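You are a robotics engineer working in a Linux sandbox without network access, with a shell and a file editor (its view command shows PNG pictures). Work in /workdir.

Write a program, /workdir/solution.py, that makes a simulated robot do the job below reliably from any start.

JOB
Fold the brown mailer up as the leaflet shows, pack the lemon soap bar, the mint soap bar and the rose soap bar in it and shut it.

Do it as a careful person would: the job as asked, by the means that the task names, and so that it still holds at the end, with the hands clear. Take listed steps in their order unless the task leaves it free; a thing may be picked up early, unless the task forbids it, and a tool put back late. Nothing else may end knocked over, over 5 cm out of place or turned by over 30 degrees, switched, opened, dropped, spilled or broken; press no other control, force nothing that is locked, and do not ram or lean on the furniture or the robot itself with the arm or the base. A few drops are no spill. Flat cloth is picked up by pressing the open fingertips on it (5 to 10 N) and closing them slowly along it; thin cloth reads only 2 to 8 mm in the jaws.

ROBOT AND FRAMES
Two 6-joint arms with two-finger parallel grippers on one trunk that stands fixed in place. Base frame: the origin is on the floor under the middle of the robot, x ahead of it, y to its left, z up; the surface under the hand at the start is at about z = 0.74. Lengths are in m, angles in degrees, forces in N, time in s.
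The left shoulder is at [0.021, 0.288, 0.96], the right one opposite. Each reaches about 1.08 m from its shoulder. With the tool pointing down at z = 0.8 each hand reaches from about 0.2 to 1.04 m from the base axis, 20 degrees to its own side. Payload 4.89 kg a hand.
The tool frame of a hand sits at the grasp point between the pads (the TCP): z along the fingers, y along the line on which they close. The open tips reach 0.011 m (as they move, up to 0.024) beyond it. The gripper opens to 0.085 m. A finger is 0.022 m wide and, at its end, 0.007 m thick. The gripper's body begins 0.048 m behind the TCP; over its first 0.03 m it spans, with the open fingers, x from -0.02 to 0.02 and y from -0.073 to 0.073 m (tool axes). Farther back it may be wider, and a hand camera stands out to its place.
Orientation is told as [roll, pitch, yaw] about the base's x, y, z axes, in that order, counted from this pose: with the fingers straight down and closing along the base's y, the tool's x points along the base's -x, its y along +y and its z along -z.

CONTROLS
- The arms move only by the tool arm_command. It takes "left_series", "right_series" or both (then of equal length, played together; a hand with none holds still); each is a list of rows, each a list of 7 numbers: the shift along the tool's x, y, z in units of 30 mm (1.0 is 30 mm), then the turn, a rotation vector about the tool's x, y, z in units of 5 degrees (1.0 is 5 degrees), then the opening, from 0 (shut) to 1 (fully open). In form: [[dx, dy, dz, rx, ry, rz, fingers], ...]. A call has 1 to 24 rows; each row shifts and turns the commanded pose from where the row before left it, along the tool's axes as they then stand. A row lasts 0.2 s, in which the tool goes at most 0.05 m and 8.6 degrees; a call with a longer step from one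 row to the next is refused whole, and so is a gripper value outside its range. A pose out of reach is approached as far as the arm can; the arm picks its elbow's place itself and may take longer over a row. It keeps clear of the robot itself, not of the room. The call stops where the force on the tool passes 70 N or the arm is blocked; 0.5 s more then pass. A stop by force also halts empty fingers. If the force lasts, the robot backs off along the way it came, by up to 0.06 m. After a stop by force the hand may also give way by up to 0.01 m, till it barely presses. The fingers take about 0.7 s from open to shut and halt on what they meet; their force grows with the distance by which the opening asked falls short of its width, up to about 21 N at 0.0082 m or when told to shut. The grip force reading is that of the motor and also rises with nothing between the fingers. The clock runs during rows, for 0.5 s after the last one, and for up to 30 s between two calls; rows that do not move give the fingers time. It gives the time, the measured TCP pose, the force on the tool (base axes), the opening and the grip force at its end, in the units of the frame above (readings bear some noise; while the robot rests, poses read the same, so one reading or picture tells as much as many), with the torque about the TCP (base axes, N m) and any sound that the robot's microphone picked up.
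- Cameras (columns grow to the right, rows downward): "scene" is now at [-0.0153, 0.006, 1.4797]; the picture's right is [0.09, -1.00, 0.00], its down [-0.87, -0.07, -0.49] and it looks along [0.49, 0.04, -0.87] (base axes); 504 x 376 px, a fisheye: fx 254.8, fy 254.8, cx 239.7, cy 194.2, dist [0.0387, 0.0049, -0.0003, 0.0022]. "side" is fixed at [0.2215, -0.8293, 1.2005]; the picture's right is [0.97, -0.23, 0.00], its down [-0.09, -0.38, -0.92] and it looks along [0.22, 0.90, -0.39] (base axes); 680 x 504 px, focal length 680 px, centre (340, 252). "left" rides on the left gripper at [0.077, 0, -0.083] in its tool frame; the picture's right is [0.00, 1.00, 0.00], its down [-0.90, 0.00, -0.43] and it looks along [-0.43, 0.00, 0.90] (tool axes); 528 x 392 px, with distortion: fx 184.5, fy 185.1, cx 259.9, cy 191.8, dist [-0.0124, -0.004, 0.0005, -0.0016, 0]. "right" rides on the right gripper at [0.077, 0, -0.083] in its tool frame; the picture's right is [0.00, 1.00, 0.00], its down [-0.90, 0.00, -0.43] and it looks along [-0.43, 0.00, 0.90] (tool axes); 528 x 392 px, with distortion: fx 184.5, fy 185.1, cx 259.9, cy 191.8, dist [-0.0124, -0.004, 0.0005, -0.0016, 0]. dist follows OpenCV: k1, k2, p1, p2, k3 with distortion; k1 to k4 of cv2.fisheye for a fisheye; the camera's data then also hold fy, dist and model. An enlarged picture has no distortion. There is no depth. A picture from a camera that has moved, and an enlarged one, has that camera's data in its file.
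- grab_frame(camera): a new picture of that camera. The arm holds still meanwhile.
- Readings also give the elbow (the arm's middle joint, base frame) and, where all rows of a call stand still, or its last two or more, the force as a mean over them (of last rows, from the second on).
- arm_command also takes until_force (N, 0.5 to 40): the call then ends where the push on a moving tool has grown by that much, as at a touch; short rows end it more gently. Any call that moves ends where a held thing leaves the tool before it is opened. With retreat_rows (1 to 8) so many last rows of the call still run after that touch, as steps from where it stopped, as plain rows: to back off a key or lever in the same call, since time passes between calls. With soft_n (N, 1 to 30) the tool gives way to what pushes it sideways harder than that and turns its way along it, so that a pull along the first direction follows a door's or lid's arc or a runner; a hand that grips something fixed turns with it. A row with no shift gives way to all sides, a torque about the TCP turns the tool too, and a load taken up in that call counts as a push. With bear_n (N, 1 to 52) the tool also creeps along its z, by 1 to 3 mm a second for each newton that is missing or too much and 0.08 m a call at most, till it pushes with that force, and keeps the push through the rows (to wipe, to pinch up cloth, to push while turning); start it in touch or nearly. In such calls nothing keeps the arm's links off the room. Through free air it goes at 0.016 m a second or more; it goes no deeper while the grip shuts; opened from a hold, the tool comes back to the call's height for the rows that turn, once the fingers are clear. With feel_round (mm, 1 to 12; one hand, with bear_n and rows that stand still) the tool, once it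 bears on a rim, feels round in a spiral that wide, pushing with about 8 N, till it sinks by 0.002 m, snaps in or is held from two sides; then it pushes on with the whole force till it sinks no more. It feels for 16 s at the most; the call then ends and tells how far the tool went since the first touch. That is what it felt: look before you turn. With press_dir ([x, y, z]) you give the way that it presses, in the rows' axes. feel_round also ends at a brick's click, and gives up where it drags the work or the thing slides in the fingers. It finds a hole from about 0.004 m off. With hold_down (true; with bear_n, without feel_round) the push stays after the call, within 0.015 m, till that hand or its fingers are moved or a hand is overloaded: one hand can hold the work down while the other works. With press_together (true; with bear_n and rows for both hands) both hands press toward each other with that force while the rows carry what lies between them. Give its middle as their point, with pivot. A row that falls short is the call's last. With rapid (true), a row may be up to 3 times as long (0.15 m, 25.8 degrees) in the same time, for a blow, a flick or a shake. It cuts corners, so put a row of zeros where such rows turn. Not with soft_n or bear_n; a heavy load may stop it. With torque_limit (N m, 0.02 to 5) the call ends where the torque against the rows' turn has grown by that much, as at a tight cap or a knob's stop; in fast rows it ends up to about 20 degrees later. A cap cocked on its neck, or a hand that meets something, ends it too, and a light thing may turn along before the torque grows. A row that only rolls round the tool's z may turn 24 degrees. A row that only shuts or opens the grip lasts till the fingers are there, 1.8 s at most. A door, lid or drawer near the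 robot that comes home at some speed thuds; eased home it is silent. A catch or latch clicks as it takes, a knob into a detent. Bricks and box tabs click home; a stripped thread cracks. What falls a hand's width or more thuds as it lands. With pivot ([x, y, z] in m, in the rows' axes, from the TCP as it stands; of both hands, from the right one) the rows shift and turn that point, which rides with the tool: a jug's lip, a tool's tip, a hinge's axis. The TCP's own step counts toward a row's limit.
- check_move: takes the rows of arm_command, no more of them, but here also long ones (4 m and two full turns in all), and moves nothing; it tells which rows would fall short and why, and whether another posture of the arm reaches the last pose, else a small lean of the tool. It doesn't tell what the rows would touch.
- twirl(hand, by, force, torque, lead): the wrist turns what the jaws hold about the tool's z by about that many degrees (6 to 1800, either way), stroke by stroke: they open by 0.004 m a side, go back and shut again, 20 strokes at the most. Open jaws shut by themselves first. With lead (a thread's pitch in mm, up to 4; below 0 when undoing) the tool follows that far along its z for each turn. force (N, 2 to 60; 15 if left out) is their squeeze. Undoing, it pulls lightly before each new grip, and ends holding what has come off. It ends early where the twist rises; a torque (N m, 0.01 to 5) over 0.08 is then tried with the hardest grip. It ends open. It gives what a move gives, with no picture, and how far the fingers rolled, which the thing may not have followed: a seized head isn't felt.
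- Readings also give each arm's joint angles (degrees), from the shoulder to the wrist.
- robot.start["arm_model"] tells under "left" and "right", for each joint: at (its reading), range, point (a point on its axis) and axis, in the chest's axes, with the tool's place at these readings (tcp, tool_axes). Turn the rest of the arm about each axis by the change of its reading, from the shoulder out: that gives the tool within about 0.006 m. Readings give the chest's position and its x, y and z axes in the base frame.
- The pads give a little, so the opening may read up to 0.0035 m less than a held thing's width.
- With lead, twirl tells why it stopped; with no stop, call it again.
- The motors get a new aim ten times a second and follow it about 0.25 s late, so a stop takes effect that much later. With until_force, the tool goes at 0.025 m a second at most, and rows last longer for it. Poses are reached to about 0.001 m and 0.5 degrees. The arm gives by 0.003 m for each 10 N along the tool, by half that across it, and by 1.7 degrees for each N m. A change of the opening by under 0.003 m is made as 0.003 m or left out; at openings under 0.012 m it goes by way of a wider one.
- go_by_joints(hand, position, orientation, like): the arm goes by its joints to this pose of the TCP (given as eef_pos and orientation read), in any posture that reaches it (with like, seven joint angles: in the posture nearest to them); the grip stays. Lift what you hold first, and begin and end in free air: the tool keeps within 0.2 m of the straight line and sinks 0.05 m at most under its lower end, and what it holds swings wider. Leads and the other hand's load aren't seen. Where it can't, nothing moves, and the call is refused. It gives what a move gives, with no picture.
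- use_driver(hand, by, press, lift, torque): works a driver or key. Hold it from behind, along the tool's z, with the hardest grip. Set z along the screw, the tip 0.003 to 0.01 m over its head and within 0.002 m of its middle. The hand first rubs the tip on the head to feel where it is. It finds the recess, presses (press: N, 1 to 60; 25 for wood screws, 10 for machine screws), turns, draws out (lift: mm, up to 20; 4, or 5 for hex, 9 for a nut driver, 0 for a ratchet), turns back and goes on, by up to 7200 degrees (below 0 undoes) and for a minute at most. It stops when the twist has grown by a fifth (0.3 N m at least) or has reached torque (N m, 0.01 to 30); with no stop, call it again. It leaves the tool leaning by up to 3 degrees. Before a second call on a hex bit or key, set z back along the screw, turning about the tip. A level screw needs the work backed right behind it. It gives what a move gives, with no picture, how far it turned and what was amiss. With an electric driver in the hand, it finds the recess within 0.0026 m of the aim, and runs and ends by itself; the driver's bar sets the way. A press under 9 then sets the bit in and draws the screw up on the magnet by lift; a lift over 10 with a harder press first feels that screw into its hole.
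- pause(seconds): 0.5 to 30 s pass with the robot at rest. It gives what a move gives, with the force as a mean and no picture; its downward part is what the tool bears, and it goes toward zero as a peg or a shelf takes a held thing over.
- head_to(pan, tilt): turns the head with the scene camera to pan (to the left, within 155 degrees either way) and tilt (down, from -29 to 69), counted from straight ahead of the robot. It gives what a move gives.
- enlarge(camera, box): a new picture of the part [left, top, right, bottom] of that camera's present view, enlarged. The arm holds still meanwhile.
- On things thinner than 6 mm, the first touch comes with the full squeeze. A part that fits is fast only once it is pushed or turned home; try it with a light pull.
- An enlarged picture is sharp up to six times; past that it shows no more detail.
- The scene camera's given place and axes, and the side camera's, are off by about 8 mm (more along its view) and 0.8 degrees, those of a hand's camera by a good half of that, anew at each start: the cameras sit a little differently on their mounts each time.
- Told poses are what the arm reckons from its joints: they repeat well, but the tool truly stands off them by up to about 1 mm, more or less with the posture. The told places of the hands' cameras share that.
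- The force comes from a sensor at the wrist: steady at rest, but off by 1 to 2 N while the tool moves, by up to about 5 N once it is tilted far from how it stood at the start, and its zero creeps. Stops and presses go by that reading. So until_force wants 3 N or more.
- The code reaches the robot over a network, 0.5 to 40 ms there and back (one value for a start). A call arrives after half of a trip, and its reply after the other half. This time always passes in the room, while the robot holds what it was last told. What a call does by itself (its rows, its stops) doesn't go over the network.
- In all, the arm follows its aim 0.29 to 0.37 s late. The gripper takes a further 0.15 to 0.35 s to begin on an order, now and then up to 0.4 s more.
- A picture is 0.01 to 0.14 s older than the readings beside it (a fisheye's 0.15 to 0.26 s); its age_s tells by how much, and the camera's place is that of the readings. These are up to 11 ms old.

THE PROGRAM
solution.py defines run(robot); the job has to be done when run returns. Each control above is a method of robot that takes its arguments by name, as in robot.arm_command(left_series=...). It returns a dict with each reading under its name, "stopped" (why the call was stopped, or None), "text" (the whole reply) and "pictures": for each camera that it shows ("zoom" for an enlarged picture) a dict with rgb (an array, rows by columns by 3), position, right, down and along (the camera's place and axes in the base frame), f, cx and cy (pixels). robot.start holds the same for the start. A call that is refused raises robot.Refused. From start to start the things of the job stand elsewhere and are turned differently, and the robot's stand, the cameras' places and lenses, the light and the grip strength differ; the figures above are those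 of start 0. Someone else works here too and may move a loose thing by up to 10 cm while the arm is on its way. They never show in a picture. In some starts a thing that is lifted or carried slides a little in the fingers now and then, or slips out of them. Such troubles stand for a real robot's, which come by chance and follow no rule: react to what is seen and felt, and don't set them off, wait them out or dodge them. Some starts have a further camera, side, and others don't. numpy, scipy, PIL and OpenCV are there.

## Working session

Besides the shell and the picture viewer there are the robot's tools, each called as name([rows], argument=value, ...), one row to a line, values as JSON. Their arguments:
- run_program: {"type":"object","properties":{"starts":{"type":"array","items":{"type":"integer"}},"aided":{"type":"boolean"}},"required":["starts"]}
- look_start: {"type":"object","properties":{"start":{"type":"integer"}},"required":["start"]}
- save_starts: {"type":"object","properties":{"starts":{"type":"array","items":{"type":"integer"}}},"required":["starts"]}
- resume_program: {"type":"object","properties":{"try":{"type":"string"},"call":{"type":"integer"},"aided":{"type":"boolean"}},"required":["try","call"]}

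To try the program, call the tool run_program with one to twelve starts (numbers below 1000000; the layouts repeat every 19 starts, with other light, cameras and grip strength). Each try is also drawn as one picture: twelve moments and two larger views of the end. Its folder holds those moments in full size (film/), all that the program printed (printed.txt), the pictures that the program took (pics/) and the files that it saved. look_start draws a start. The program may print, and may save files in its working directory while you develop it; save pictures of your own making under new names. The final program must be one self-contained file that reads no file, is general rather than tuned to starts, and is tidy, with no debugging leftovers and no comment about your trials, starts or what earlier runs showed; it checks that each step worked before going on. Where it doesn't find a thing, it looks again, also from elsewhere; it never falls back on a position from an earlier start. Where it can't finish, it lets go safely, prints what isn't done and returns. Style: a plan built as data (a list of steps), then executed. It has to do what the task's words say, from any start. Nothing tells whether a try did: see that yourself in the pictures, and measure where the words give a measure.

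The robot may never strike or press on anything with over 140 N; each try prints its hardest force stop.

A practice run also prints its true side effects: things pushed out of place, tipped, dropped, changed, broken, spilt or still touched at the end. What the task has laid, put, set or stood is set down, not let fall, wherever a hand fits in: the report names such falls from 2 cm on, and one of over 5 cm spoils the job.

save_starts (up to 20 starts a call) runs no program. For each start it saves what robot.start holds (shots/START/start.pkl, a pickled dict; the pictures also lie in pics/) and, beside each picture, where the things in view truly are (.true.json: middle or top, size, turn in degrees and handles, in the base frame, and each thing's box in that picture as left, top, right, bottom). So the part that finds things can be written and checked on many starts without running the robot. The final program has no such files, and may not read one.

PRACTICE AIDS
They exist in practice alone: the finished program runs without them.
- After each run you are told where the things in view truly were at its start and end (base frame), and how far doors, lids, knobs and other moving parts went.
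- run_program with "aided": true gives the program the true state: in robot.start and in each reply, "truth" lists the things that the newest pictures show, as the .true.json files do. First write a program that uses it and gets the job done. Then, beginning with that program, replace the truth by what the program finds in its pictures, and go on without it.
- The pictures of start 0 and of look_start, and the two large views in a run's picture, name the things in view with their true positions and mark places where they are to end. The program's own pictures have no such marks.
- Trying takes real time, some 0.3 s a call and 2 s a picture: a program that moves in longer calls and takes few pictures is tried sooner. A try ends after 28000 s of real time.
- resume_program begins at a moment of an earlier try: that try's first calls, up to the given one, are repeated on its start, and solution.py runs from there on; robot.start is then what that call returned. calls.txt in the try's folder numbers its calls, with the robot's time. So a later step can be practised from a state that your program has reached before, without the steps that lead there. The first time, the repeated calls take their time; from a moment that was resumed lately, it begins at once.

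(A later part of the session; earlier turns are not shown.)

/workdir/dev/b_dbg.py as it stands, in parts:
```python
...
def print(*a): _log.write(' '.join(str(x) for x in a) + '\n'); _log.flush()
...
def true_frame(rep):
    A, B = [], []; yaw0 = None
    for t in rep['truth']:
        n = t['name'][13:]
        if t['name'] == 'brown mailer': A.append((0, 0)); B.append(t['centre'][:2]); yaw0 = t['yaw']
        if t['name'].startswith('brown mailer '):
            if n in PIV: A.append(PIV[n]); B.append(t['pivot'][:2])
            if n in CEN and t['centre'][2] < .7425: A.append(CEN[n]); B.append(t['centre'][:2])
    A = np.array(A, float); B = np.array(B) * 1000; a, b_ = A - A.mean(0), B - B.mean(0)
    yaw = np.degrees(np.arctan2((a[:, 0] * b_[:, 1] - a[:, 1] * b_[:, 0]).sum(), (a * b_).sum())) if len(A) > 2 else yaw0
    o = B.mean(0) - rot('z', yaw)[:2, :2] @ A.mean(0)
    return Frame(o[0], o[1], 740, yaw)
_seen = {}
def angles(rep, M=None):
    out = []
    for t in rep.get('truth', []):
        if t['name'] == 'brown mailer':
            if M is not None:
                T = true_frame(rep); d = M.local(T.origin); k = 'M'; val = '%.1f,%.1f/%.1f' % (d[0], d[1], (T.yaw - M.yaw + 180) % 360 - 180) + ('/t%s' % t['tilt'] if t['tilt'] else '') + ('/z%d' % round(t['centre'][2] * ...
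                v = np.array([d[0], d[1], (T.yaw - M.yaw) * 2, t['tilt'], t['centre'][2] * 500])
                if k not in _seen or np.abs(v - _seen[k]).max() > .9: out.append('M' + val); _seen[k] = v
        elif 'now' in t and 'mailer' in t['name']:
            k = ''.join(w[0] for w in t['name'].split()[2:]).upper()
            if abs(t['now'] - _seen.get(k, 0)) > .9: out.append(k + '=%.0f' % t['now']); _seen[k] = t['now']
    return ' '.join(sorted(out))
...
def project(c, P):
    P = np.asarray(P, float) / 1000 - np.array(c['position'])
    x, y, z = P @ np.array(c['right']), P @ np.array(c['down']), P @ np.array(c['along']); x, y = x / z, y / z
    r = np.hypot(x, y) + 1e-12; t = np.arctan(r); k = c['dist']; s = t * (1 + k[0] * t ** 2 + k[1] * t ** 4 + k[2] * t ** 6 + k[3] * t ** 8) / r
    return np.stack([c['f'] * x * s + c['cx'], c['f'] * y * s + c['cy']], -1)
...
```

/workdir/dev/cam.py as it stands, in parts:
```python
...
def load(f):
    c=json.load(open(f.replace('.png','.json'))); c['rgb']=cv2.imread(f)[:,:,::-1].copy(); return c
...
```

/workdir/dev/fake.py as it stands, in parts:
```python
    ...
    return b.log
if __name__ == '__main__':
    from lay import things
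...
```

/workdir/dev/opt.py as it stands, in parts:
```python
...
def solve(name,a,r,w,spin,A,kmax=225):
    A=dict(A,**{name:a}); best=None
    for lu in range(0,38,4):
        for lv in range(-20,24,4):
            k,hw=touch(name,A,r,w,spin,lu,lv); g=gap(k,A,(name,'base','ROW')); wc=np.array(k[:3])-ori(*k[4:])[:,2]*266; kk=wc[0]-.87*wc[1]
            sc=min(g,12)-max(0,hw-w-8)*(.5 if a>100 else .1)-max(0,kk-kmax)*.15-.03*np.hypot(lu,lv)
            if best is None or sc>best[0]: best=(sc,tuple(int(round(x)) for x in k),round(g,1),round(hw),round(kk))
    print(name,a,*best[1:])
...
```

View /workdir/pics/r.png

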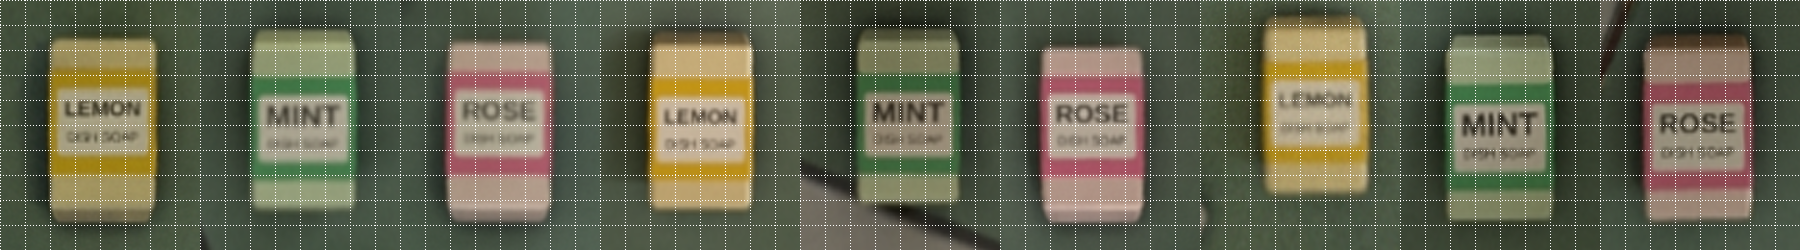

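```bash
cd /workdir; mkdir -p src; cat > src/b_model.py <<'EOF'


# ---------------------------------------------------------------- the mailer's shape

CARD = 2.7
FRONT, BACK, LID, FLAP = 'front wall', 'back wall', 'lid', 'tuck flap'

Panel = namedtuple('Panel', 'parent hinge away outline')


def part(side, name):
    return f'{HAND[side]} {name}'


def mirrored(half):
    return half + [(-u, v) for u, v in reversed(half)]


def blank_panels():
    """The panels of the flat blank, parents first. `away` points from the hinge into the panel."""
    panels = {
        'base': Panel(None, (0, 0), (0, 1), mirrored([(93, -51.7), (93, 51.7)])),
        FRONT: Panel('base', (0, -51.7), (0, -1), mirrored([(91.5, -51.7), (91.5, -114.5)])),
        BACK: Panel('base', (0, 51.7), (0, 1), mirrored([(91.5, 51.7), (91.5, 114.5)])),
        LID: Panel(BACK, (0, 114.5), (0, 1), mirrored([(83.5, 114.5), (83.5, 214.2)])),
        FLAP: Panel(LID, (0, 214.2), (0, 1), mirrored([(78.5, 214.2), (78.5, 255), (72, 267), (60, 272.5)])),
    }
    ear = [(90, 55), (139, 55), (139, 98), (115, 112), (90, 112.5)]
    wing = [(82.3, 116.1), (92.7, 118.5), (108.7, 127.3), (124.7, 142.1), (135.9, 158.1), (135.9, 187.3), (82.3, 208.1)]
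    for side in HAND:
        for name, parent, outline in (
                ('front ear', FRONT, [(u, -v) for u, v in ear]),
                ('back ear', BACK, ear),
                ('lid wing', LID, wing),
                ('outer wall', 'base', [(93, -53.5), (156.3, -53.5), (156.3, 53.5), (93, 53.5)]),
                ('wall top', part(side, 'outer wall'), [(156.3, -50), (163.1, -50), (163.1, 50), (156.3, 50)]),
                ('inner wall', part(side, 'wall top'), [(163.1, -49), (226, -46.5), (226, 46.5), (163.1, 49)])):
            outline = [(side * u, v) for u, v in outline]
            panels[part(side, name)] = Panel(parent, (outline[0][0], 0), (side, 0), outline)
    return panels


def rim_samples(outline, spacing=5.):
    """Points along an outline at mid-thickness, and the outline's direction at each."""
    corners = np.c_[outline, np.full(len(outline), CARD / 2)]
    points, directions = [], []
    for a, b in zip(corners, np.roll(corners, -1, axis=0)):
        length = np.linalg.norm(b - a)
        count = max(1, round(length / spacing))
        points += [a + (b - a) * (i + .5) / count for i in range(count)]
        directions += [(b - a) / length] * count
    return corners, np.array(points), np.array(directions)


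PANELS = blank_panels()
RIMS = {name: rim_samples(panel.outline) for name, panel in PANELS.items()}


class Mailer:
    """The mailer at one place with its creases at given angles (degrees; 0 is flat)."""

    def __init__(self, frame, angles=()):
        self.frame = frame
        self.angles = {**dict.fromkeys(PANELS, 0.), **dict(angles)}

    def folded(self, angles):
        return Mailer(self.frame, {**self.angles, **angles})

    def moved(self, frame):
        return Mailer(frame, self.angles)

    @cached_property
    def placings(self):
        placings = {None: (self.frame.R, self.frame.origin)}
        for name, panel in PANELS.items():
            R, shift = placings[panel.parent]
            hinge = np.array([*panel.hinge, CARD / 2])
            bend = cv2.Rodrigues(np.radians(self.angles[name]) * np.array([panel.away[1], -panel.away[0], 0.]))[0]
            placings[name] = R @ bend, shift + R @ (hinge - bend @ hinge)
        del placings[None]
        return placings

    @cached_property
    def slabs(self):
        """For each panel, the corners of both its faces."""
        return [np.vstack([RIMS[name][0] @ R.T + shift + R[:, 2] * face for face in (-CARD / 2, CARD / 2)])
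                for name, (R, shift) in self.placings.items()]

    @cached_property
    def rim(self):
        """Points on all panels' edges, the edge's direction there and the panel's normal."""
        rows = [(RIMS[name][1] @ R.T + shift, RIMS[name][2] @ R.T, np.tile(R[:, 2], (len(RIMS[name][1]), 1)))
                for name, (R, shift) in self.placings.items()]
        return [np.vstack(column) for column in zip(*rows)]
EOF
cat > src/c_vision.py <<'EOF'


# ---------------------------------------------------------------- pictures

BAR_WIDTH, BAR_LENGTH, BAR_HEIGHT = 42., 68., 17.
BAR_HUES = {'lemon': (.5, .5, -1), 'mint': (-.5, 1, -.5), 'rose': (.5, -1, .5)}
MOUNT_SPREAD = {'scene': (8, 8, 10, .8, .8, .8), 'left': (4, 4, 5, .5, .5, .5), 'right': (4, 4, 5, .5, .5, .5)}


def unit(vectors):
    return vectors / (np.linalg.norm(vectors, axis=-1, keepdims=True) + 1e-6)


def pick(image, pixels):
    pixels = pixels.astype(np.float32)
    return cv2.remap(image, pixels[..., 0], pixels[..., 1], cv2.INTER_LINEAR)


def silhouette(shape, slabs):
    mask = np.zeros(shape, np.uint8)
    for corners in slabs:
        cv2.fillConvexPoly(mask, cv2.convexHull(np.int32(np.clip(corners, -4000, 4000) * 8)), 1, shift=3)
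    return mask


class Camera:
    """What is learnt about a camera: how it truly sits on its mount and how it shows card and bench."""

    def __init__(self, name):
        self.name = name
        self.error = np.zeros(6)
        self.card = self.bench = None


class Picture:
    def __init__(self, camera, data):
        self.camera, self.data = camera, data
        self.rgb = np.asarray(data['rgb'], np.float32)
        self.shape = self.rgb.shape[:2]
        self.axes = np.array([data['right'], data['down'], data['along']], float)
        self.position = np.array(data['position'], float) * 1000

    def eye(self):
        return self.position + self.camera.error[:3] @ self.axes

    def project(self, points):
        tilt = cv2.Rodrigues(np.radians(self.camera.error[3:]))[0]
        x, y, depth = np.moveaxis((points - self.eye()) @ self.axes.T @ tilt, -1, 0)
        x, y = x / np.maximum(depth, 1), y / np.maximum(depth, 1)
        r, k = np.hypot(x, y) + 1e-9, self.data.get('dist')
        if self.data.get('model') == 'fisheye':
            angle = np.arctan(r)
            x, y = np.array([x, y]) * angle * np.polyval([*k[::-1], 1], angle ** 2) / r
        elif k is not None:
            r2 = np.minimum(r, 2.2) ** 2
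            scale = np.polyval([k[4], k[1], k[0], 1], r2) + 2 * np.clip(k[2] * y + k[3] * x, -.01, .01)
            x, y = x * scale + k[3] * r2, y * scale + k[2] * r2
        f = self.data['f']
        return np.stack([f * x + self.data['cx'], self.data.get('fy', f) * y + self.data['cy']], -1)

    def mask(self, mailer):
        return silhouette(self.shape, [self.project(slab) for slab in mailer.slabs])

    def learn_colours(self, mailer):
        mask, colours = self.mask(mailer), unit(self.rgb)
        lit = self.rgb.mean(2) > .5 * np.median(self.rgb[mask > 0])
        around = cv2.dilate(mask, np.ones((41, 41))) > cv2.dilate(mask, np.ones((15, 15)))
        self.camera.card = unit(np.median(colours[lit & (mask > 0)], axis=0))
        self.camera.bench = unit(np.median(colours[lit & around], axis=0))

    @cached_property
    def classes(self):
        """Masks of the pixels that have the card's colour and the bench's, whatever their shade."""
        smooth = cv2.GaussianBlur(self.rgb, (0, 0), 1)
        card, bench = self.camera.card, self.camera.bench
        tolerance = .45 * np.linalg.norm(card - bench)
        lit = smooth.mean(2) > .25 * np.median(smooth)
        return [np.float32(lit & (np.linalg.norm(unit(smooth) - colour, axis=2) < tolerance)) for colour in (card, bench)]

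    def support(self, mailer):
        """How much more card than bench there is within the mailer's silhouette, in pixels."""
        card, bench = self.classes
        return float(((card - bench) * self.mask(mailer)).sum())

    def edges(self, mailer, reach):
        """Look across the model's silhouette, `reach` pixels either way, for steps from card to bench."""
        points, directions, normals = mailer.rim
        pixels = self.project(points)
        outward = unit(self.project(points + directions) - pixels) @ np.array([[0., 1], [-1, 0]])
        index, outward = np.tile(np.arange(len(points)), 2), np.vstack([outward, -outward])
        face = np.sign(((self.project(points + normals) - pixels)[index] * outward).sum(1)) * CARD / 2
        pixels = self.project(points[index] + normals[index] * face[:, None])
        across = lambda offsets: pixels[:, None] + outward[:, None] * np.array(offsets)[:, None]
        clear = pick(np.float32(1 - self.mask(mailer)), across([2, 4, 7])).min(1) > .5
        index, outward, face, pixels = index[clear], outward[clear], face[clear], pixels[clear]
        if not len(index):
            return Edges(index, face, outward, pixels, 0)

        offsets = np.arange(-reach - 8, reach + 9)
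        line = across(offsets)
        card, bench = (pick(image, line) for image in self.classes)
        not_card = self.camera.bench - self.camera.card * (self.camera.bench @ self.camera.card)
        level = pick(self.rgb, line) @ not_card
        mean = lambda rows, first, last: np.mean([np.roll(rows, -k, axis=1) for k in range(first, last + 1)], axis=0)
        inner, outer = mean(level, -5, -3), mean(level, 3, 4)
        likely = mean(card, -8, -4) * mean(bench, 3, 6)
        rise = (mean(level, 1, 1) - mean(level, -1, -1)) * (likely > .4) * (abs(offsets) <= reach)
        best = np.argmax(rise * np.exp(-(offsets / (1.5 * reach)) ** 2), axis=1)
        at = np.arange(len(best)), best
        shift = offsets[best] + 2.5 - 5 * (mean(level, -2, 2) - inner)[at] / np.maximum(outer - inner, 1e-6)[at]
        found = (rise[at] > .15 * outer[at]) & (rise[at] > 0) & (abs(shift - offsets[best]) < 2)
        seen = (pick(self.classes[1], across([4, 7])).min(1) > .5) | (pick(self.classes[0], across([4, 7])).min(1) > .5)
        return Edges(index[found], face[found], outward[found], (pixels + outward * shift[:, None])[found], (seen | found).sum())

    def misses(self, mailer, edges):
        """How far the model's silhouette lies from the edges found, in pixels."""
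        points, _, normals = mailer.rim
        pixels = self.project(points[edges.index] + normals[edges.index] * edges.face[:, None])
        return ((pixels - edges.pixels) * edges.outward).sum(1)

    def top_view(self, centre, half, cell):
        """The picture laid on the level plane through `centre`; rows run along x, columns along y."""
        steps = np.arange(-half, half + cell / 2, cell)
        grid = np.stack([*np.meshgrid(steps, steps, indexing='ij'), np.zeros((len(steps),) * 2)], -1) + centre
        return pick(self.rgb, self.project(grid)), grid


Edges = namedtuple('Edges', 'index face outward pixels in_view')


def fit(pictures, mailer, loose=(), cameras=(), reaches=(24, 16, 10, 6, 4, 4)):
    """Fit the mailer's place, its `loose` creases and the mounts of `cameras` to the pictures.

    Returns the mailer and the share of its outline in view that the pictures bear out.
    """
    first = np.concatenate([[*mailer.frame.origin[:2], mailer.frame.yaw], [mailer.angles[name] for name in loose],
                            *[np.zeros(6) for _ in cameras]])
    spread = np.concatenate([[50, 50, 20], [8] * len(loose), *[MOUNT_SPREAD[camera.name] for camera in cameras]])

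    def model(values):
        for camera, error in zip(cameras, values[3 + len(loose):].reshape(-1, 6)):
            camera.error = error
        return Mailer(Frame(*values[:2], mailer.frame.origin[2], values[2]), {**mailer.angles, **dict(zip(loose, values[3:]))})

    def misses(values):
        guess = model(values)
        return np.concatenate([picture.misses(guess, found) for picture, found in zip(pictures, edges)])

    values = first.copy()
    for reach in reaches:
        edges = [picture.edges(model(values), reach) for picture in pictures]
        miss = misses(values)
        slopes = np.array([misses(values + .01 * row) - miss for row in np.eye(len(values))]).T / .01
        step = np.zeros(len(values))
        for scale in (reach, reach / 2, reach / 4, reach / 6):
            weights = slopes.T / (1 + ((miss + slopes @ step) / scale) ** 2) ** 2
            step = np.linalg.solve(weights @ slopes + np.diag(1. / spread ** 2), (first - values) / spread ** 2 - weights @ miss)
        values = values + step
    return model(values), (abs(misses(values)) < 2).sum() / max(60, sum(found.in_view for found in edges))


def best_match(image, grid, templates, method):
    """Slide each of {yaw: template} over a top view; returns the best score and the frame that has it."""
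    results = []
    for yaw, template in templates.items():
        _, score, _, (column, row) = cv2.minMaxLoc(cv2.matchTemplate(np.float32(image), np.float32(template), method))
        results.append((score, yaw, row + len(template) // 2, column + len(template) // 2))
    score, yaw, row, column = max(results)
    return score, Frame(*grid[row, column], yaw)


def search_mailer(picture, mailer, distance, turn, cell=4.):
    """Roughly find the mailer's brown silhouette within a distance and a turn of where it is believed to be."""
    origin, eye, size = mailer.frame.origin, picture.eye(), 80
    view, grid = picture.top_view(origin, distance + size * cell, cell)
    brown = np.clip(12 * (view[..., 0] - view[..., 1]) / (view[..., 0] + view[..., 1] + 10), -1, 1)
    templates = {}
    for yaw in mailer.frame.yaw + np.arange(-turn, turn + 1, 3.):
        slabs = mailer.moved(Frame(*origin, yaw)).slabs
        shadows = [eye + (slab - eye) * (origin[2] - eye[2]) / (slab[:, 2:] - eye[2]) for slab in slabs]
        inside = silhouette((2 * size + 1,) * 2, [(shadow - origin)[:, 1::-1] / cell + size for shadow in shadows])
        band = cv2.dilate(inside, np.ones((13, 13))) - inside
        templates[yaw] = (inside / inside.sum() - band / band.sum()) / 2
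    score, frame = best_match(brown, grid, templates, cv2.TM_CCORR)
    return mailer.moved(frame) if score > .35 else None


def search_bar(picture, name, centre, distance, cell):
    """Find the top of a soap bar by its coloured sleeve and white label; the frame's u runs across the bar."""
    size = round(42 / cell)
    view, grid = picture.top_view(centre, distance + size * cell, cell)
    hue = view @ np.array(BAR_HUES[name]) / (view.mean(2) + 10)
    steps = (np.arange(6 * size + 3) - 3 * size - 1) * cell / 3
    x, y = np.meshgrid(steps, steps, indexing='ij')
    templates = {}
    for yaw in np.arange(-180, 0, 3.):
        c, s = cos_sin(yaw)
        u, v = abs(c * x + s * y), abs(c * y - s * x)
        top = (u < BAR_WIDTH / 2) & (v < BAR_LENGTH / 2) & ~((u < 18) & (v < 13))
        templates[yaw] = cv2.resize(top * np.where(v < 21, 1, .25), (2 * size + 1,) * 2, interpolation=cv2.INTER_AREA)
    centred = {yaw: (shape - shape.mean()) / ((shape - shape.mean()) ** 2).sum() for yaw, shape in templates.items()}
    strength, frame = best_match(np.clip(hue, 0, .7), grid, centred, cv2.TM_CCORR)
    return strength, frame
EOF
cat > src/a_core.py <<'EOF'
"""Fold a card mailer from its flat blank, pack three soap bars in it and shut it.

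Lengths are in mm, angles in degrees and forces in N. `side` is +1 for the right and -1 for the left.
"""
import re
from collections import namedtuple
from functools import cached_property

import cv2
import numpy as np
from scipy.spatial.transform import Rotation

HAND = {1: 'right', -1: 'left'}
DOWN = np.diag([-1., 1., -1.])

Pose = namedtuple('Pose', 'tip R width')


class Trouble(Exception):
    """A step did not go as it should."""


def rot(axes, degrees):
    return Rotation.from_euler(axes, degrees, degrees=True).as_matrix()


def cos_sin(degrees):
    return np.array([np.cos(np.radians(degrees)), np.sin(np.radians(degrees))])


def tip_length(width):
    """How far the fingertips reach beyond the TCP at this opening."""
    return np.sqrt(57.15 ** 2 - (width / 2 - 5.4) ** 2) - 32.9


def tcp_of(pose):
    return pose.tip - pose.R[:, 2] * tip_length(pose.width)


class Frame:
    """Axes on the bench. For the mailer: u to its right, v toward its lid, w up."""

    def __init__(self, x, y, z, yaw):
        self.origin = np.array([x, y, z], float)
        self.yaw = yaw
        self.R = rot('z', yaw)

    def point(self, u, v, w=0.):
        return self.origin + self.R @ np.array([u, v, w], float)

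    def local(self, point):
        return (np.asarray(point) - self.origin) @ self.R

    def pose(self, u, v, w, width=0., spin=0., lean_u=0., lean_v=0., side=1):
        """The pose for a key: fingertips at (u, v, w), closing along u at spin 0, wrist leaning toward +u and +v.

        Keys are written for the right hand; side -1 mirrors them.
        """
        R = self.R @ rot('y', side * lean_u) @ rot('x', -lean_v) @ rot('z', 90 + side * spin) @ DOWN
        return Pose(self.point(side * u, v, w), R, width)

    def path(self, keys, side=1):
        return [self.pose(*key, side=side) for key in keys]
EOF
cat > dev/vt.py <<'EOF'
import pickle, glob, sys, time
for f in ('a_core', 'b_model', 'c_vision'): exec(open('/workdir/src/%s.py' % f).read())
np.set_printoptions(precision=2, suppress=True, linewidth=200)
exec('\n'.join(l for l in open('/workdir/dev/b_dbg.py').read().split('def angles')[0].split('\n') if '_log' not in l))
def true_angles(p): return {t['name'][13:]: t['now'] for t in p['truth'] if 'now' in t and t['name'].startswith('brown mailer ')}
def err(M, T): d = T.local(M.frame.origin); return '%5.1f %5.1f %5.2f' % (d[0], d[1], (M.frame.yaw - T.yaw + 180) % 360 - 180)
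def draw(pic, M, reach=4, k=2):
    im = cv2.resize(np.uint8(pic.rgb), None, fx=k, fy=k, interpolation=cv2.INTER_CUBIC); e = pic.edges(M, reach); m = pic.misses(M, e)
    for s in M.slabs: cv2.polylines(im, [np.int32((pic.project(s[len(s) // 2:]) + .5) * k * 8 - 4)], True, (255, 255, 255), 1, cv2.LINE_AA, 3)
    for p, x in zip(e.pixels, m): cv2.circle(im, tuple(np.int32((p + .5) * k * 8 - 4)), 12, (0, 0, 255) if abs(x) < 1 else (255, 0, 0), -1, cv2.LINE_AA, 3)
    return im
def calibrate(run, show=True):
    P = [pickle.load(open(f, 'rb')) for f in sorted(glob.glob(run + '/v*.pkl'))]
    cams = {n: Camera(n) for n in MOUNT_SPREAD}; pics = [Picture(cams[p['camera']], p) for p in P]
    t = time.time(); M = search_mailer(pics[0], Mailer(Frame(420, 0, 740, -90)), 300, 180); T = true_frame(P[1])
    if show: print('coarse', err(M, T), '%.1fs' % (time.time() - t))
    for i in (1, 3, 6): pics[i].learn_colours(M)
    t = time.time(); M, q = fit(pics[1:2], M)
    if show: print('scene', err(M, T), q, '%.1fs' % (time.time() - t))
    t = time.time(); M, q = fit(pics[1:8], M, cameras=list(cams.values()), reaches=(24, 20, 16, 10, 6, 4, 4))
    if show:
        print('cal', err(M, T), q, '%.1fs' % (time.time() - t)); print({n: c.error for n, c in cams.items()})
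        for p in pics[1:8]: e = p.edges(M, 4); m = p.misses(M, e); print('  ', p.camera.name, len(m), e.in_view, '%.2f %.2f' % (np.median(m), 1.48 * np.median(abs(m))), end='')
        print()
    return P, pics, M
if __name__ == '__main__':
    from PIL import Image
    for run in sorted(glob.glob('runs/054_*')): P, pics, M = calibrate(run)
    a, b = draw(pics[1], M), draw(pics[3], M); Image.fromarray(np.hstack([a[100:884], b])).save('pics/r.png')
EOF
python3 dev/vt.py
```

```text
coarse  -1.1  -7.0 -2.00 0.5s
scene   3.7 -12.3 -0.96 0.9305135951661632 0.1s
cal   0.0   0.3 -0.17 0.909043659043659 0.6s
{'scene': array([-1.2, -4.3,  1.8,  0.4, -0.3, -0.7]), 'left': array([0.7, 0.8, 1.2, 0.3, 0.1, 0.5]), 'right': array([ 0.3,  0.1, -2.3, -0. , -0.2, -0.1])}
   scene 327 330 0.00 0.49   right 231 253 0.01 0.47   right 257 267 0.03 0.36   right 229 280 0.01 0.54   left 224 241 0.02 0.60   left 257 281 0.05 0.44   left 246 274 0.06 0.52
coarse  -9.6  -4.7  1.08 0.5s
scene  -4.6  -6.0  0.43 0.7208588957055214 0.1s
cal   1.1   0.6  0.11 0.9182098765432098 0.5s
{'scene': array([ 7.7,  2.5, -6.7,  0.5,  0.1,  0.2]), 'left': array([-0.7, -0.5, -4.8,  0. ,  0.1, -0.3]), 'right': array([-0. ,  0.3, -5. , -0.5, -0.5,  0.1])}
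   scene 321 324 -0.09 0.53   right 240 244 -0.02 0.51   right 267 278 0.02 0.45   right 247 281 -0.03 0.67   left 231 244 -0.04 0.69   left 269 280 -0.02 0.49   left 260 293 -0.01 0.59
coarse   1.5  15.7  0.19 0.5s
scene   4.7  14.4 -0.66 0.9567901234567902 0.1s
cal   0.0   0.8  0.02 0.9286837965390666 0.6s
{'scene': array([ 2.2,  6.2,  0.4, -0.2, -0.6, -0.6]), 'left': array([-5.6,  3.3, -0.9, -0.4,  0. , -0. ]), 'right': array([ 0. , -2.8,  1.7, -0. ,  0.2,  0.3])}
   scene 319 323 -0.06 0.50   right 255 255 -0.12 0.62   right 263 271 0.04 0.54   right 248 273 -0.04 0.51   left 211 228 -0.03 0.63   left 261 287 -0.09 0.55   left 253 271 -0.02 0.71
```

View /workdir/pics/r.png

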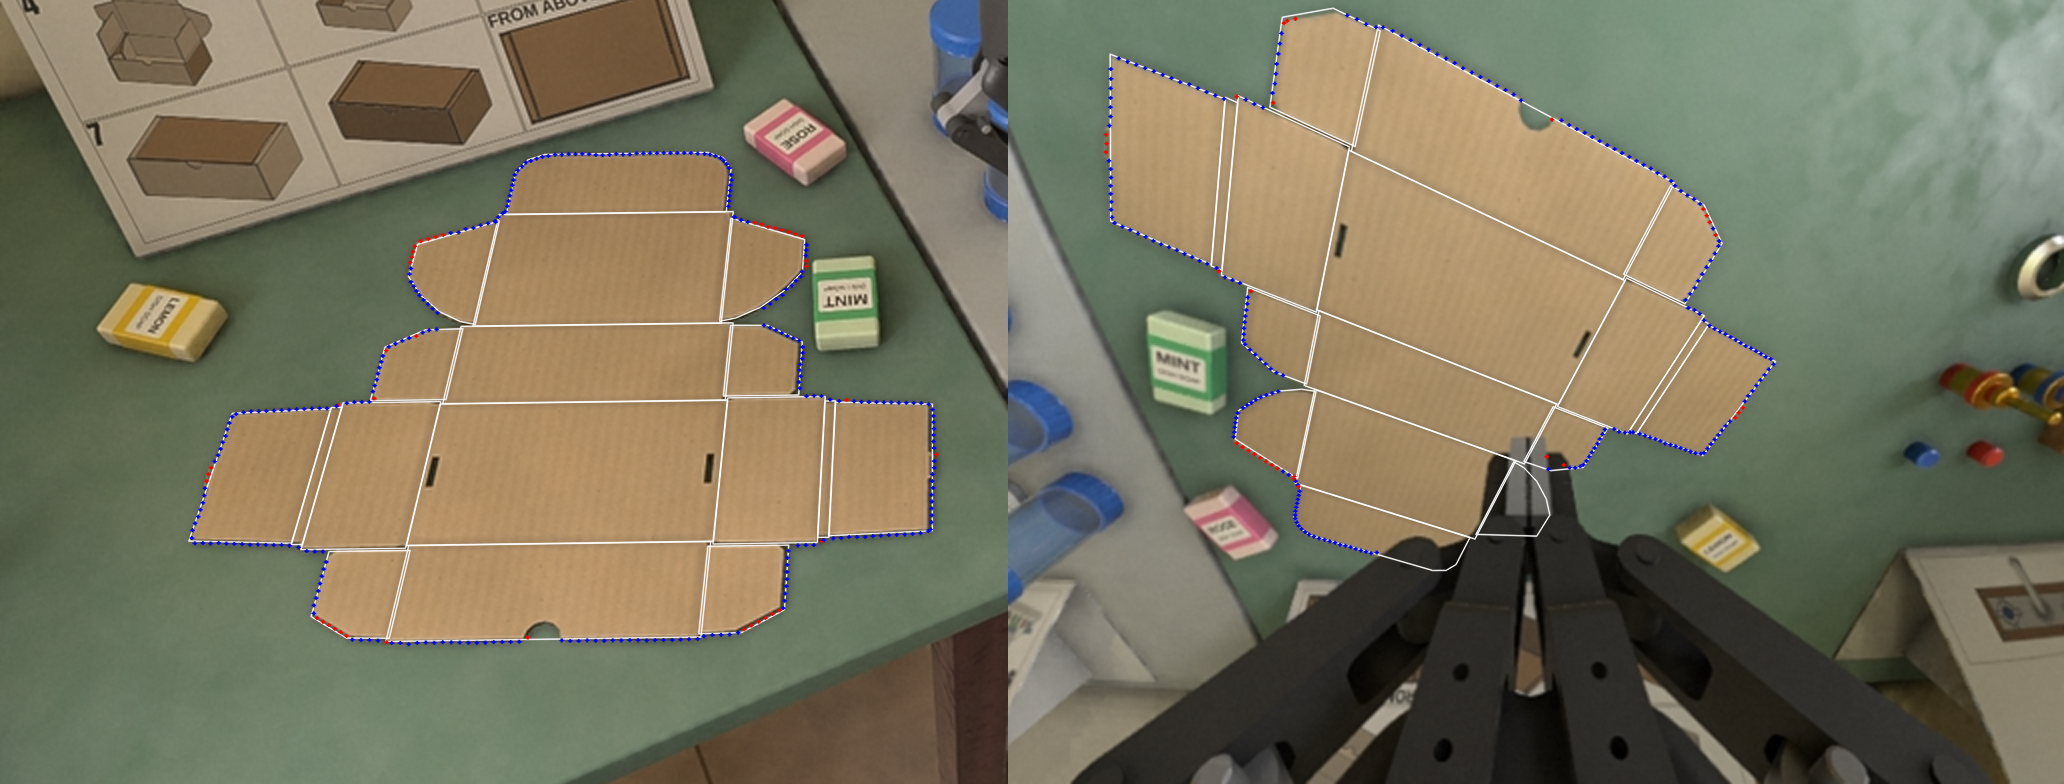

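```bash
cd /workdir; cat > dev/t.py <<'EOF'
from vt import *
import matplotlib
EOF
cat > dev/t.py <<'EOF'
from vt import *
names = np.concatenate([[n] * len(RIMS[n][1]) for n in PANELS]); flat = np.vstack([RIMS[n][1] for n in PANELS]); dirs = np.vstack([RIMS[n][2] for n in PANELS])
acc = {}
for run in sorted(glob.glob('runs/054_*')):
    P, pics, M = calibrate(run, False)
    for p in pics[1:8]:
        e = p.edges(M, 4); m = p.misses(M, e); pts = M.rim[0][e.index]
        n3 = np.cross(M.rim[1][e.index], [0, 0, 1]); sc = ((p.project(pts + n3) - p.project(pts)) * e.outward).sum(1)
        for i, x, s in zip(e.index, m, sc):
            q = flat[i, :2] - x / s * np.cross(dirs[i], [0, 0, 1])[:2]
            acc.setdefault((names[i].replace('left ', '').replace('right ', ''), round(abs(flat[i, 0]), 1), round(flat[i, 1], 1)), []).append((abs(q[0]), q[1], -x / abs(s)))
last = None
for k, v in acc.items():
    if len(v) < 6: continue
    if k[0] != last: print('\n', k[0], end=': '); last = k[0]
    print('(%.1f,%.1f|%.1f)' % tuple(np.median(v, 0)), end=' ')
EOF
python3 dev/t.py
```

```text
 lid: (83.6,211.7|0.1) (81.0,215.1|0.9) 
 tuck flap: (79.5,216.8|1.0) (78.3,221.8|-0.2) (78.5,226.9|-0.0) (78.4,232.0|-0.1) (78.4,237.2|-0.1) (78.5,242.2|-0.0) (78.4,247.3|-0.1) (77.9,252.4|-0.6) (76.9,256.7|-0.6) (74.9,260.8|-0.3) (72.3,264.6|-0.9) (69.5,266.9|-1.1) (65.9,269.6|-0.2) (61.8,271.2|-0.4) (57.5,272.2|-0.3) (52.5,272.5|-0.0) (47.5,272.4|-0.1) (42.5,272.6|0.1) (37.5,272.5|0.0) (32.5,272.4|-0.1) (27.5,272.5|0.0) (22.5,272.7|0.2) (17.5,272.5|0.0) (12.5,272.5|0.0) (7.5,272.6|0.1) (2.5,272.5|0.0) 
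 back ear: (137.6,57.4|-1.4) (138.6,62.2|-0.4) (138.7,66.9|-0.3) (138.7,71.7|-0.3) (138.7,76.5|-0.3) (138.7,81.3|-0.3) (138.7,86.1|-0.3) (138.6,90.8|-0.4) (138.1,95.6|-0.9) (136.5,98.4|-0.9) (132.6,100.9|-0.7) (128.6,103.2|-0.8) (124.6,105.4|-0.9) (120.5,107.7|-0.9) (116.5,109.9|-1.0) (112.5,111.6|-0.5) (107.5,112.2|0.1) (102.5,112.6|0.3) 
 lid wing: (102.8,123.8|0.2) (106.6,126.3|-0.1) (110.7,129.2|-0.0) (114.8,132.7|0.1) (118.7,136.5|0.0) (122.4,140.5|-0.4) (125.8,144.3|-0.4) (128.8,148.2|-0.1) (131.6,152.2|-0.1) (134.3,156.2|-0.2) (136.1,160.5|0.2) (137.1,165.4|1.2) (137.1,170.3|1.2) (137.0,175.1|1.1) (137.2,180.0|1.3) (137.0,184.9|1.1) (134.2,190.3|2.2) (129.4,192.2|2.2) (124.5,194.1|2.2) (119.6,195.8|2.0) (114.7,197.6|2.0) (109.8,199.6|2.0) (104.9,201.3|1.8) (99.9,202.9|1.5) (95.0,204.6|1.4) (90.1,206.5|1.3) (85.4,208.8|1.7) 
 outer wall: (144.1,-53.6|0.1) (149.0,-53.5|-0.0) (153.9,-53.3|-0.2) (158.0,51.0|1.7) (153.9,53.8|0.3) (149.0,53.9|0.4) (144.1,53.8|0.3) (139.3,53.4|-0.1) 
 wall top: (159.7,-50.1|0.1) (159.7,50.3|0.3) 
 inner wall: (165.5,-49.0|0.1) (170.4,-48.8|0.1) (175.2,-48.7|0.2) (180.0,-48.4|0.1) (184.9,-48.3|0.1) (189.7,-48.0|0.1) (194.6,-47.8|0.0) (199.4,-47.5|-0.1) (204.2,-47.4|0.0) (209.1,-47.1|-0.1) (213.9,-46.9|-0.1) (218.7,-46.6|-0.2) (223.6,-46.5|-0.1) (225.7,-44.1|-0.3) (225.5,-39.2|-0.5) (225.6,-34.3|-0.4) (225.6,-29.4|-0.4) (225.6,-24.5|-0.4) (225.7,-19.6|-0.3) (225.7,-14.7|-0.3) (226.7,-9.8|0.7) (227.9,-4.9|1.9) (228.0,0.0|2.0) (227.9,4.9|1.9) (226.5,9.8|0.5) (225.6,14.7|-0.4) (225.6,19.6|-0.4) (225.7,24.5|-0.3) (225.5,29.4|-0.5) (225.6,34.3|-0.4) (225.6,39.2|-0.4) (225.3,44.1|-0.7) (223.6,46.2|-0.4) (218.8,47.0|0.2) (213.9,47.1|0.2) (209.1,47.4|0.3) (204.2,47.7|0.3) (199.4,48.0|0.4) (194.6,48.3|0.5) (189.7,48.6|0.6) (184.9,48.7|0.5) (180.1,49.0|0.6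) (175.2,49.0|0.5) (170.4,49.2|0.5) (165.5,49.5|0.6) 
 front ear: (137.9,-57.4|-1.1) (138.7,-62.2|-0.3) (138.6,-66.9|-0.4) (138.7,-71.7|-0.3) (138.6,-76.5|-0.4) (138.8,-81.3|-0.2) (138.7,-86.1|-0.3) (138.7,-90.8|-0.3) (138.2,-95.6|-0.8) (136.3,-98.0|-1.3) (132.3,-100.4|-1.3) (128.3,-102.7|-1.4) (124.3,-104.9|-1.4) (120.3,-107.2|-1.5) (116.3,-109.6|-1.4) (112.5,-111.3|-0.7) (107.5,-111.9|-0.2) (102.5,-112.2|-0.1) (97.5,-112.5|0.1) (92.5,-113.2|0.8) 
 front wall: (89.0,-114.5|-0.0) (84.1,-114.8|0.3) (79.1,-114.9|0.4) (74.2,-114.9|0.4) (69.2,-114.9|0.4) (64.3,-114.9|0.4) (59.4,-115.0|0.5) (54.4,-115.0|0.5) (49.5,-115.0|0.5) (44.5,-114.9|0.4) (39.6,-115.0|0.5) (34.6,-115.0|0.5) (29.7,-114.9|0.4) (24.7,-115.0|0.5) (19.8,-114.9|0.4) (14.8,-114.9|0.4) (9.9,-114.1|-0.4) 
 lid: (85.3,206.7|1.8) 
 outer wall: (157.9,-51.0|1.6) 
 front wall: (4.9,-108.5|-6.0) 
```

```bash
cd /workdir; python3 - <<'EOF'
s=open('src/b_model.py').read()
s=s.replace("ear = [(90, 55), (139, 55), (139, 98), (115, 112), (90, 112.5)]","ear = [(90, 55), (138.7, 55), (138.7, 97), (112.5, 112), (90, 112.5)]")
s=s.replace("(135.9, 158.1), (135.9, 187.3), (82.3, 208.1)]","(137.1, 160.5), (137.1, 189.3), (82.3, 209.5)]").replace("(124.7, 142.1)","(124.7, 142.6)")
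s=s.replace("(226, -46.5), (226, 46.5)","(225.6, -46.5), (225.6, 46.5)").replace("(78.5, 255), (72, 267), (60, 272.5)","(78.5, 253), (71.5, 266.5), (59, 272.5)")
s=s.replace("(91.5, -114.5)","(91.5, -114.8)")
open('src/b_model.py','w').write(s)
EOF
cat > dev/t.py <<'EOF'
from vt import *
from PIL import Image
ims = []
for run in sorted(glob.glob('runs/054_*')):
    P, pics, M = calibrate(run, False); T = true_frame(P[1]); print(run, err(M, T)); A = {}; n = {}
    for p, pic in list(zip(P, pics))[8:]:
        A.update(true_angles(p)); tag = p['tag']; n[tag] = n.get(tag, 0) + 1
        if p['camera'] != 'scene' or tag == 'wide': continue
        if tag == 'front': M = M.folded({FRONT: 88, 'left front ear': -19, 'right front ear': -19}); loose = ['left front ear', 'right front ear', FRONT]
        if tag == 'back': M = M.folded({BACK: 88, 'left back ear': -12, 'right back ear': -12}); loose += [BACK, LID, FLAP, 'left back ear', 'right back ear']
        if tag == 'ears': s = part(-1 if n[tag] == 1 else 1, ''); M = M.folded({s + 'front ear': 90, s + 'back ear': 90, BACK: 80, FRONT: 81}); loose = [x for x in loose if s not in x]
        if tag == 'righted': M = M.folded({FRONT: 89, BACK: 89})
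        if tag == 'side': s = part(1 if n[tag] == 1 else -1, ''); M = M.folded({s + 'outer wall': 90, s + 'wall top': 90, s + 'inner wall': 90, FRONT: 90, BACK: 90}); loose = [LID, FLAP, BACK]
        if tag == 'wing': s = part(1 if n[tag] == 1 else -1, 'lid wing'); M = M.folded({s: 88}); loose += [s]
        if tag == 'shut': M = M.folded({LID: 53, FLAP: 70})
        M, q = fit([pic], M, loose); T = true_frame(p)
        print('%-8s' % tag, err(M, T), '%.2f' % q, ' '.join('%s=%.0f(%.0f)' % (''.join(w[0] for w in k.split()), M.angles[k], A.get(k, 0)) for k in loose))
        if run.endswith('8') and tag in ('back', 'ears', 'side', 'wing', 'shut') : ims.append(cv2.resize(draw(pic, M), (500, 500), interpolation=cv2.INTER_AREA))
Image.fromarray(np.vstack([np.hstack(ims[:4]), np.hstack(ims[4:8])])).save('pics/r.png')
EOF
python3 dev/t.py
```

```text
runs/054_start7   0.0   0.3 -0.14
front     -0.0   0.3 -0.20 0.94 lfe=-18(0) rfe=-19(-19) fw=92(0)
back      -0.4   0.5  0.01 0.94 lfe=-18(0) rfe=-19(-19) fw=91(0) bw=88(0) l=-0(0) tf=-0(-1) lbe=-13(0) rbe=-14(-13)
held       0.0   0.3 -0.02 0.76 lfe=-17(-19) rfe=-19(-19) fw=89(87) bw=89(88) l=-1(0) tf=-0(-1) lbe=-13(-13) rbe=-14(-13)
ears      -0.1   0.9 -0.17 0.90 rfe=-19(-19) fw=79(87) bw=80(88) l=-1(0) tf=-2(-1) rbe=-14(-13)
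held      -0.9   0.0  0.07 0.76 rfe=-18(-19) fw=79(78) bw=78(79) l=1(-0) tf=-3(-1) rbe=-11(-13)
ears      -0.2   0.4 -0.11 0.90 fw=83(78) bw=80(79) l=-1(-0) tf=-1(-1)
held      -0.6   0.0  0.03 0.73 fw=86(81) bw=79(79) l=1(-0) tf=-3(-1)
righted   -0.1   0.7 -0.15 0.92 fw=93(81) bw=89(79) l=-1(-0) tf=-1(-1)
held      -1.1   0.3 -0.06 0.76 fw=97(89) bw=89(88) l=0(0) tf=-1(-1)
side      -0.1   0.7  0.33 0.91 l=-0(0) tf=-2(-1) bw=89(88)
held      -0.4   0.1  0.33 0.78 l=-0(0) tf=-4(-1) bw=90(89)
side      -1.4  -0.3  0.56 0.93 l=0(0) tf=-2(-1) bw=90(89)
pack      -1.1  -0.4  0.59 0.84 l=-0(0) tf=-2(-1) bw=90(89)
pack      -1.4  -0.3  0.62 0.85 l=-1(0) tf=-1(-1) bw=90(89)
pack      -1.3  -0.2  0.62 0.84 l=-0(0) tf=-2(-1) bw=90(89)
held      -0.6   0.4  0.26 0.82 l=1(0) tf=-2(-1) bw=89(89)
wing      -0.7   0.3  0.13 0.84 l=0(0) tf=-3(-1) bw=91(89) rlw=87(87)
held      -0.9   0.6 -0.03 0.86 l=0(-0) tf=-3(-1) bw=91(90) rlw=87(87)
wing      -0.8   0.1  0.31 0.85 l=-0(-0) tf=-0(-1) bw=90(90) rlw=86(87) llw=88(3)
held      -0.8   0.1 -0.02 0.91 l=-1(-0) tf=1(-1) bw=91(90) rlw=86(87) llw=88(88)
shut      -1.6   0.0  0.47 0.92 l=42(-0) tf=64(-1) bw=90(90) rlw=86(88) llw=88(88)
runs/054_start8   1.1   0.5  0.11
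front      0.9   0.7  0.15 0.99 lfe=-18(-17) rfe=-19(-17) fw=93(88)
back       0.3   1.2  0.16 0.98 lfe=-19(-17) rfe=-20(-17) fw=94(88) bw=87(0) l=2(0) tf=-2(0) lbe=-11(-12) rbe=-13(0)
held       1.2   0.9  0.01 0.88 lfe=-19(-17) rfe=-20(-17) fw=94(87) bw=86(87) l=3(2) tf=-2(0) lbe=-10(-12) rbe=-13(-12)
ears       0.5   1.1  0.16 0.94 rfe=-19(-17) fw=83(87) bw=83(87) l=-1(2) tf=-1(0) rbe=-15(-12)
held      -0.5   0.7  0.14 0.85 rfe=-19(-17) fw=84(78) bw=82(81) l=1(1) tf=-3(0) rbe=-13(-12)
ears      -0.0   1.1  0.07 0.93 fw=84(78) bw=82(81) l=-1(1) tf=-1(0)
held      -0.3   1.2 -0.04 0.84 fw=87(78) bw=79(80) l=4(2) tf=-5(0)
righted   -0.2   1.1  0.10 0.94 fw=93(78) bw=90(80) l=-0(2) tf=-1(0)
held      -1.0   0.9  0.08 0.86 fw=96(89) bw=88(88) l=3(2) tf=-3(0)
side       0.8   1.8  0.39 0.92 l=0(2) tf=-2(-2) bw=90(88)
held       1.2   1.3  0.03 0.79 l=0(2) tf=-4(-2) bw=91(88)
side       0.9   0.9  0.10 0.91 l=1(2) tf=-2(-2) bw=90(88)
pack       0.3   0.6  0.12 0.86 l=1(2) tf=-3(-2) bw=91(89)
pack       0.5   0.6  0.14 0.89 l=-0(2) tf=-2(-2) bw=91(89)
pack       0.0   0.8  0.12 0.83 l=-0(2) tf=-2(-2) bw=91(89)
held      -0.1   1.0  0.18 0.78 l=1(2) tf=-2(-2) bw=90(89)
wing      -0.1   0.4 -0.18 0.90 l=0(2) tf=-6(-2) bw=92(89) rlw=86(88)
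held      -0.3   0.9 -0.07 0.85 l=-1(1) tf=-4(-2) bw=92(90) rlw=65(88)
wing      -0.0   0.3 -0.27 0.87 l=-1(1) tf=-0(-2) bw=91(90) rlw=75(88) llw=90(89)
held      -0.1   0.8  0.33 0.89 l=-2(1) tf=0(-2) bw=92(90) rlw=66(88) llw=90(89)
shut       0.4   0.4 -0.15 0.97 l=53(53) tf=69(67) bw=91(90) rlw=76(88) llw=90(89)
runs/054_start9   0.0   0.8  0.00
front      0.2   1.1 -0.07 0.99 lfe=-18(-20) rfe=-22(-20) fw=89(0)
back      -0.1   0.6 -0.16 0.96 lfe=-19(-20) rfe=-22(-20) fw=89(0) bw=88(0) l=-1(0) tf=1(0) lbe=-12(0) rbe=-15(-12)
held       0.2   0.6 -0.20 0.92 lfe=-19(-20) rfe=-21(-20) fw=89(88) bw=88(87) l=-0(1) tf=0(0) lbe=-12(-12) rbe=-15(-12)
ears      -0.6   0.5  0.15 0.87 rfe=-23(-20) fw=81(88) bw=84(87) l=-5(1) tf=1(0) rbe=-18(-12)
held      -0.1  -0.0  0.24 0.81 rfe=-22(-20) fw=82(79) bw=82(80) l=-3(-1) tf=2(0) rbe=-15(-12)
ears      -0.7   0.4  0.02 0.86 fw=81(79) bw=83(80) l=-5(-1) tf=1(0)
held      -0.5   0.2  0.12 0.81 fw=82(81) bw=83(80) l=-5(-0) tf=3(0)
righted   -0.8   0.8 -0.02 0.88 fw=90(81) bw=91(80) l=-5(-0) tf=2(0)
held      -0.7   0.4 -0.02 0.83 fw=92(90) bw=90(88) l=-4(0) tf=3(0)
side      -0.8  -0.2  0.50 0.87 l=-4(0) tf=0(0) bw=91(88)
held       0.0   0.1 -0.21 0.87 l=-5(0) tf=-3(0) bw=93(88)
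side      -1.3  -0.0  0.82 0.90 l=-4(0) tf=1(0) bw=92(88)
pack      -1.0   0.3  0.57 0.74 l=-2(0) tf=-2(-1) bw=92(89)
pack      -0.8   0.6  0.65 0.74 l=-3(0) tf=-1(-1) bw=92(89)
pack      -0.8   0.5  0.54 0.74 l=-2(0) tf=-2(-1) bw=92(89)
held      -0.9   0.6  0.10 0.68 l=-4(0) tf=3(-1) bw=91(89)
wing      -0.8   0.3  0.05 0.76 l=-4(0) tf=-2(-1) bw=94(89) rlw=87(87)
held      -1.1   0.6 -0.41 0.75 l=-6(0) tf=-2(-1) bw=95(90) rlw=87(87)
wing      -1.6   0.2 -0.04 0.81 l=-6(0) tf=1(-1) bw=93(90) rlw=87(87) llw=90(88)
held      -1.3   0.5 -0.34 0.79 l=-12(-0) tf=4(-1) bw=97(90) rlw=87(87) llw=91(88)
shut      -1.0   0.7 -0.26 0.77 l=46(-0) tf=55(67) bw=82(90) rlw=87(87) llw=84(88)
```

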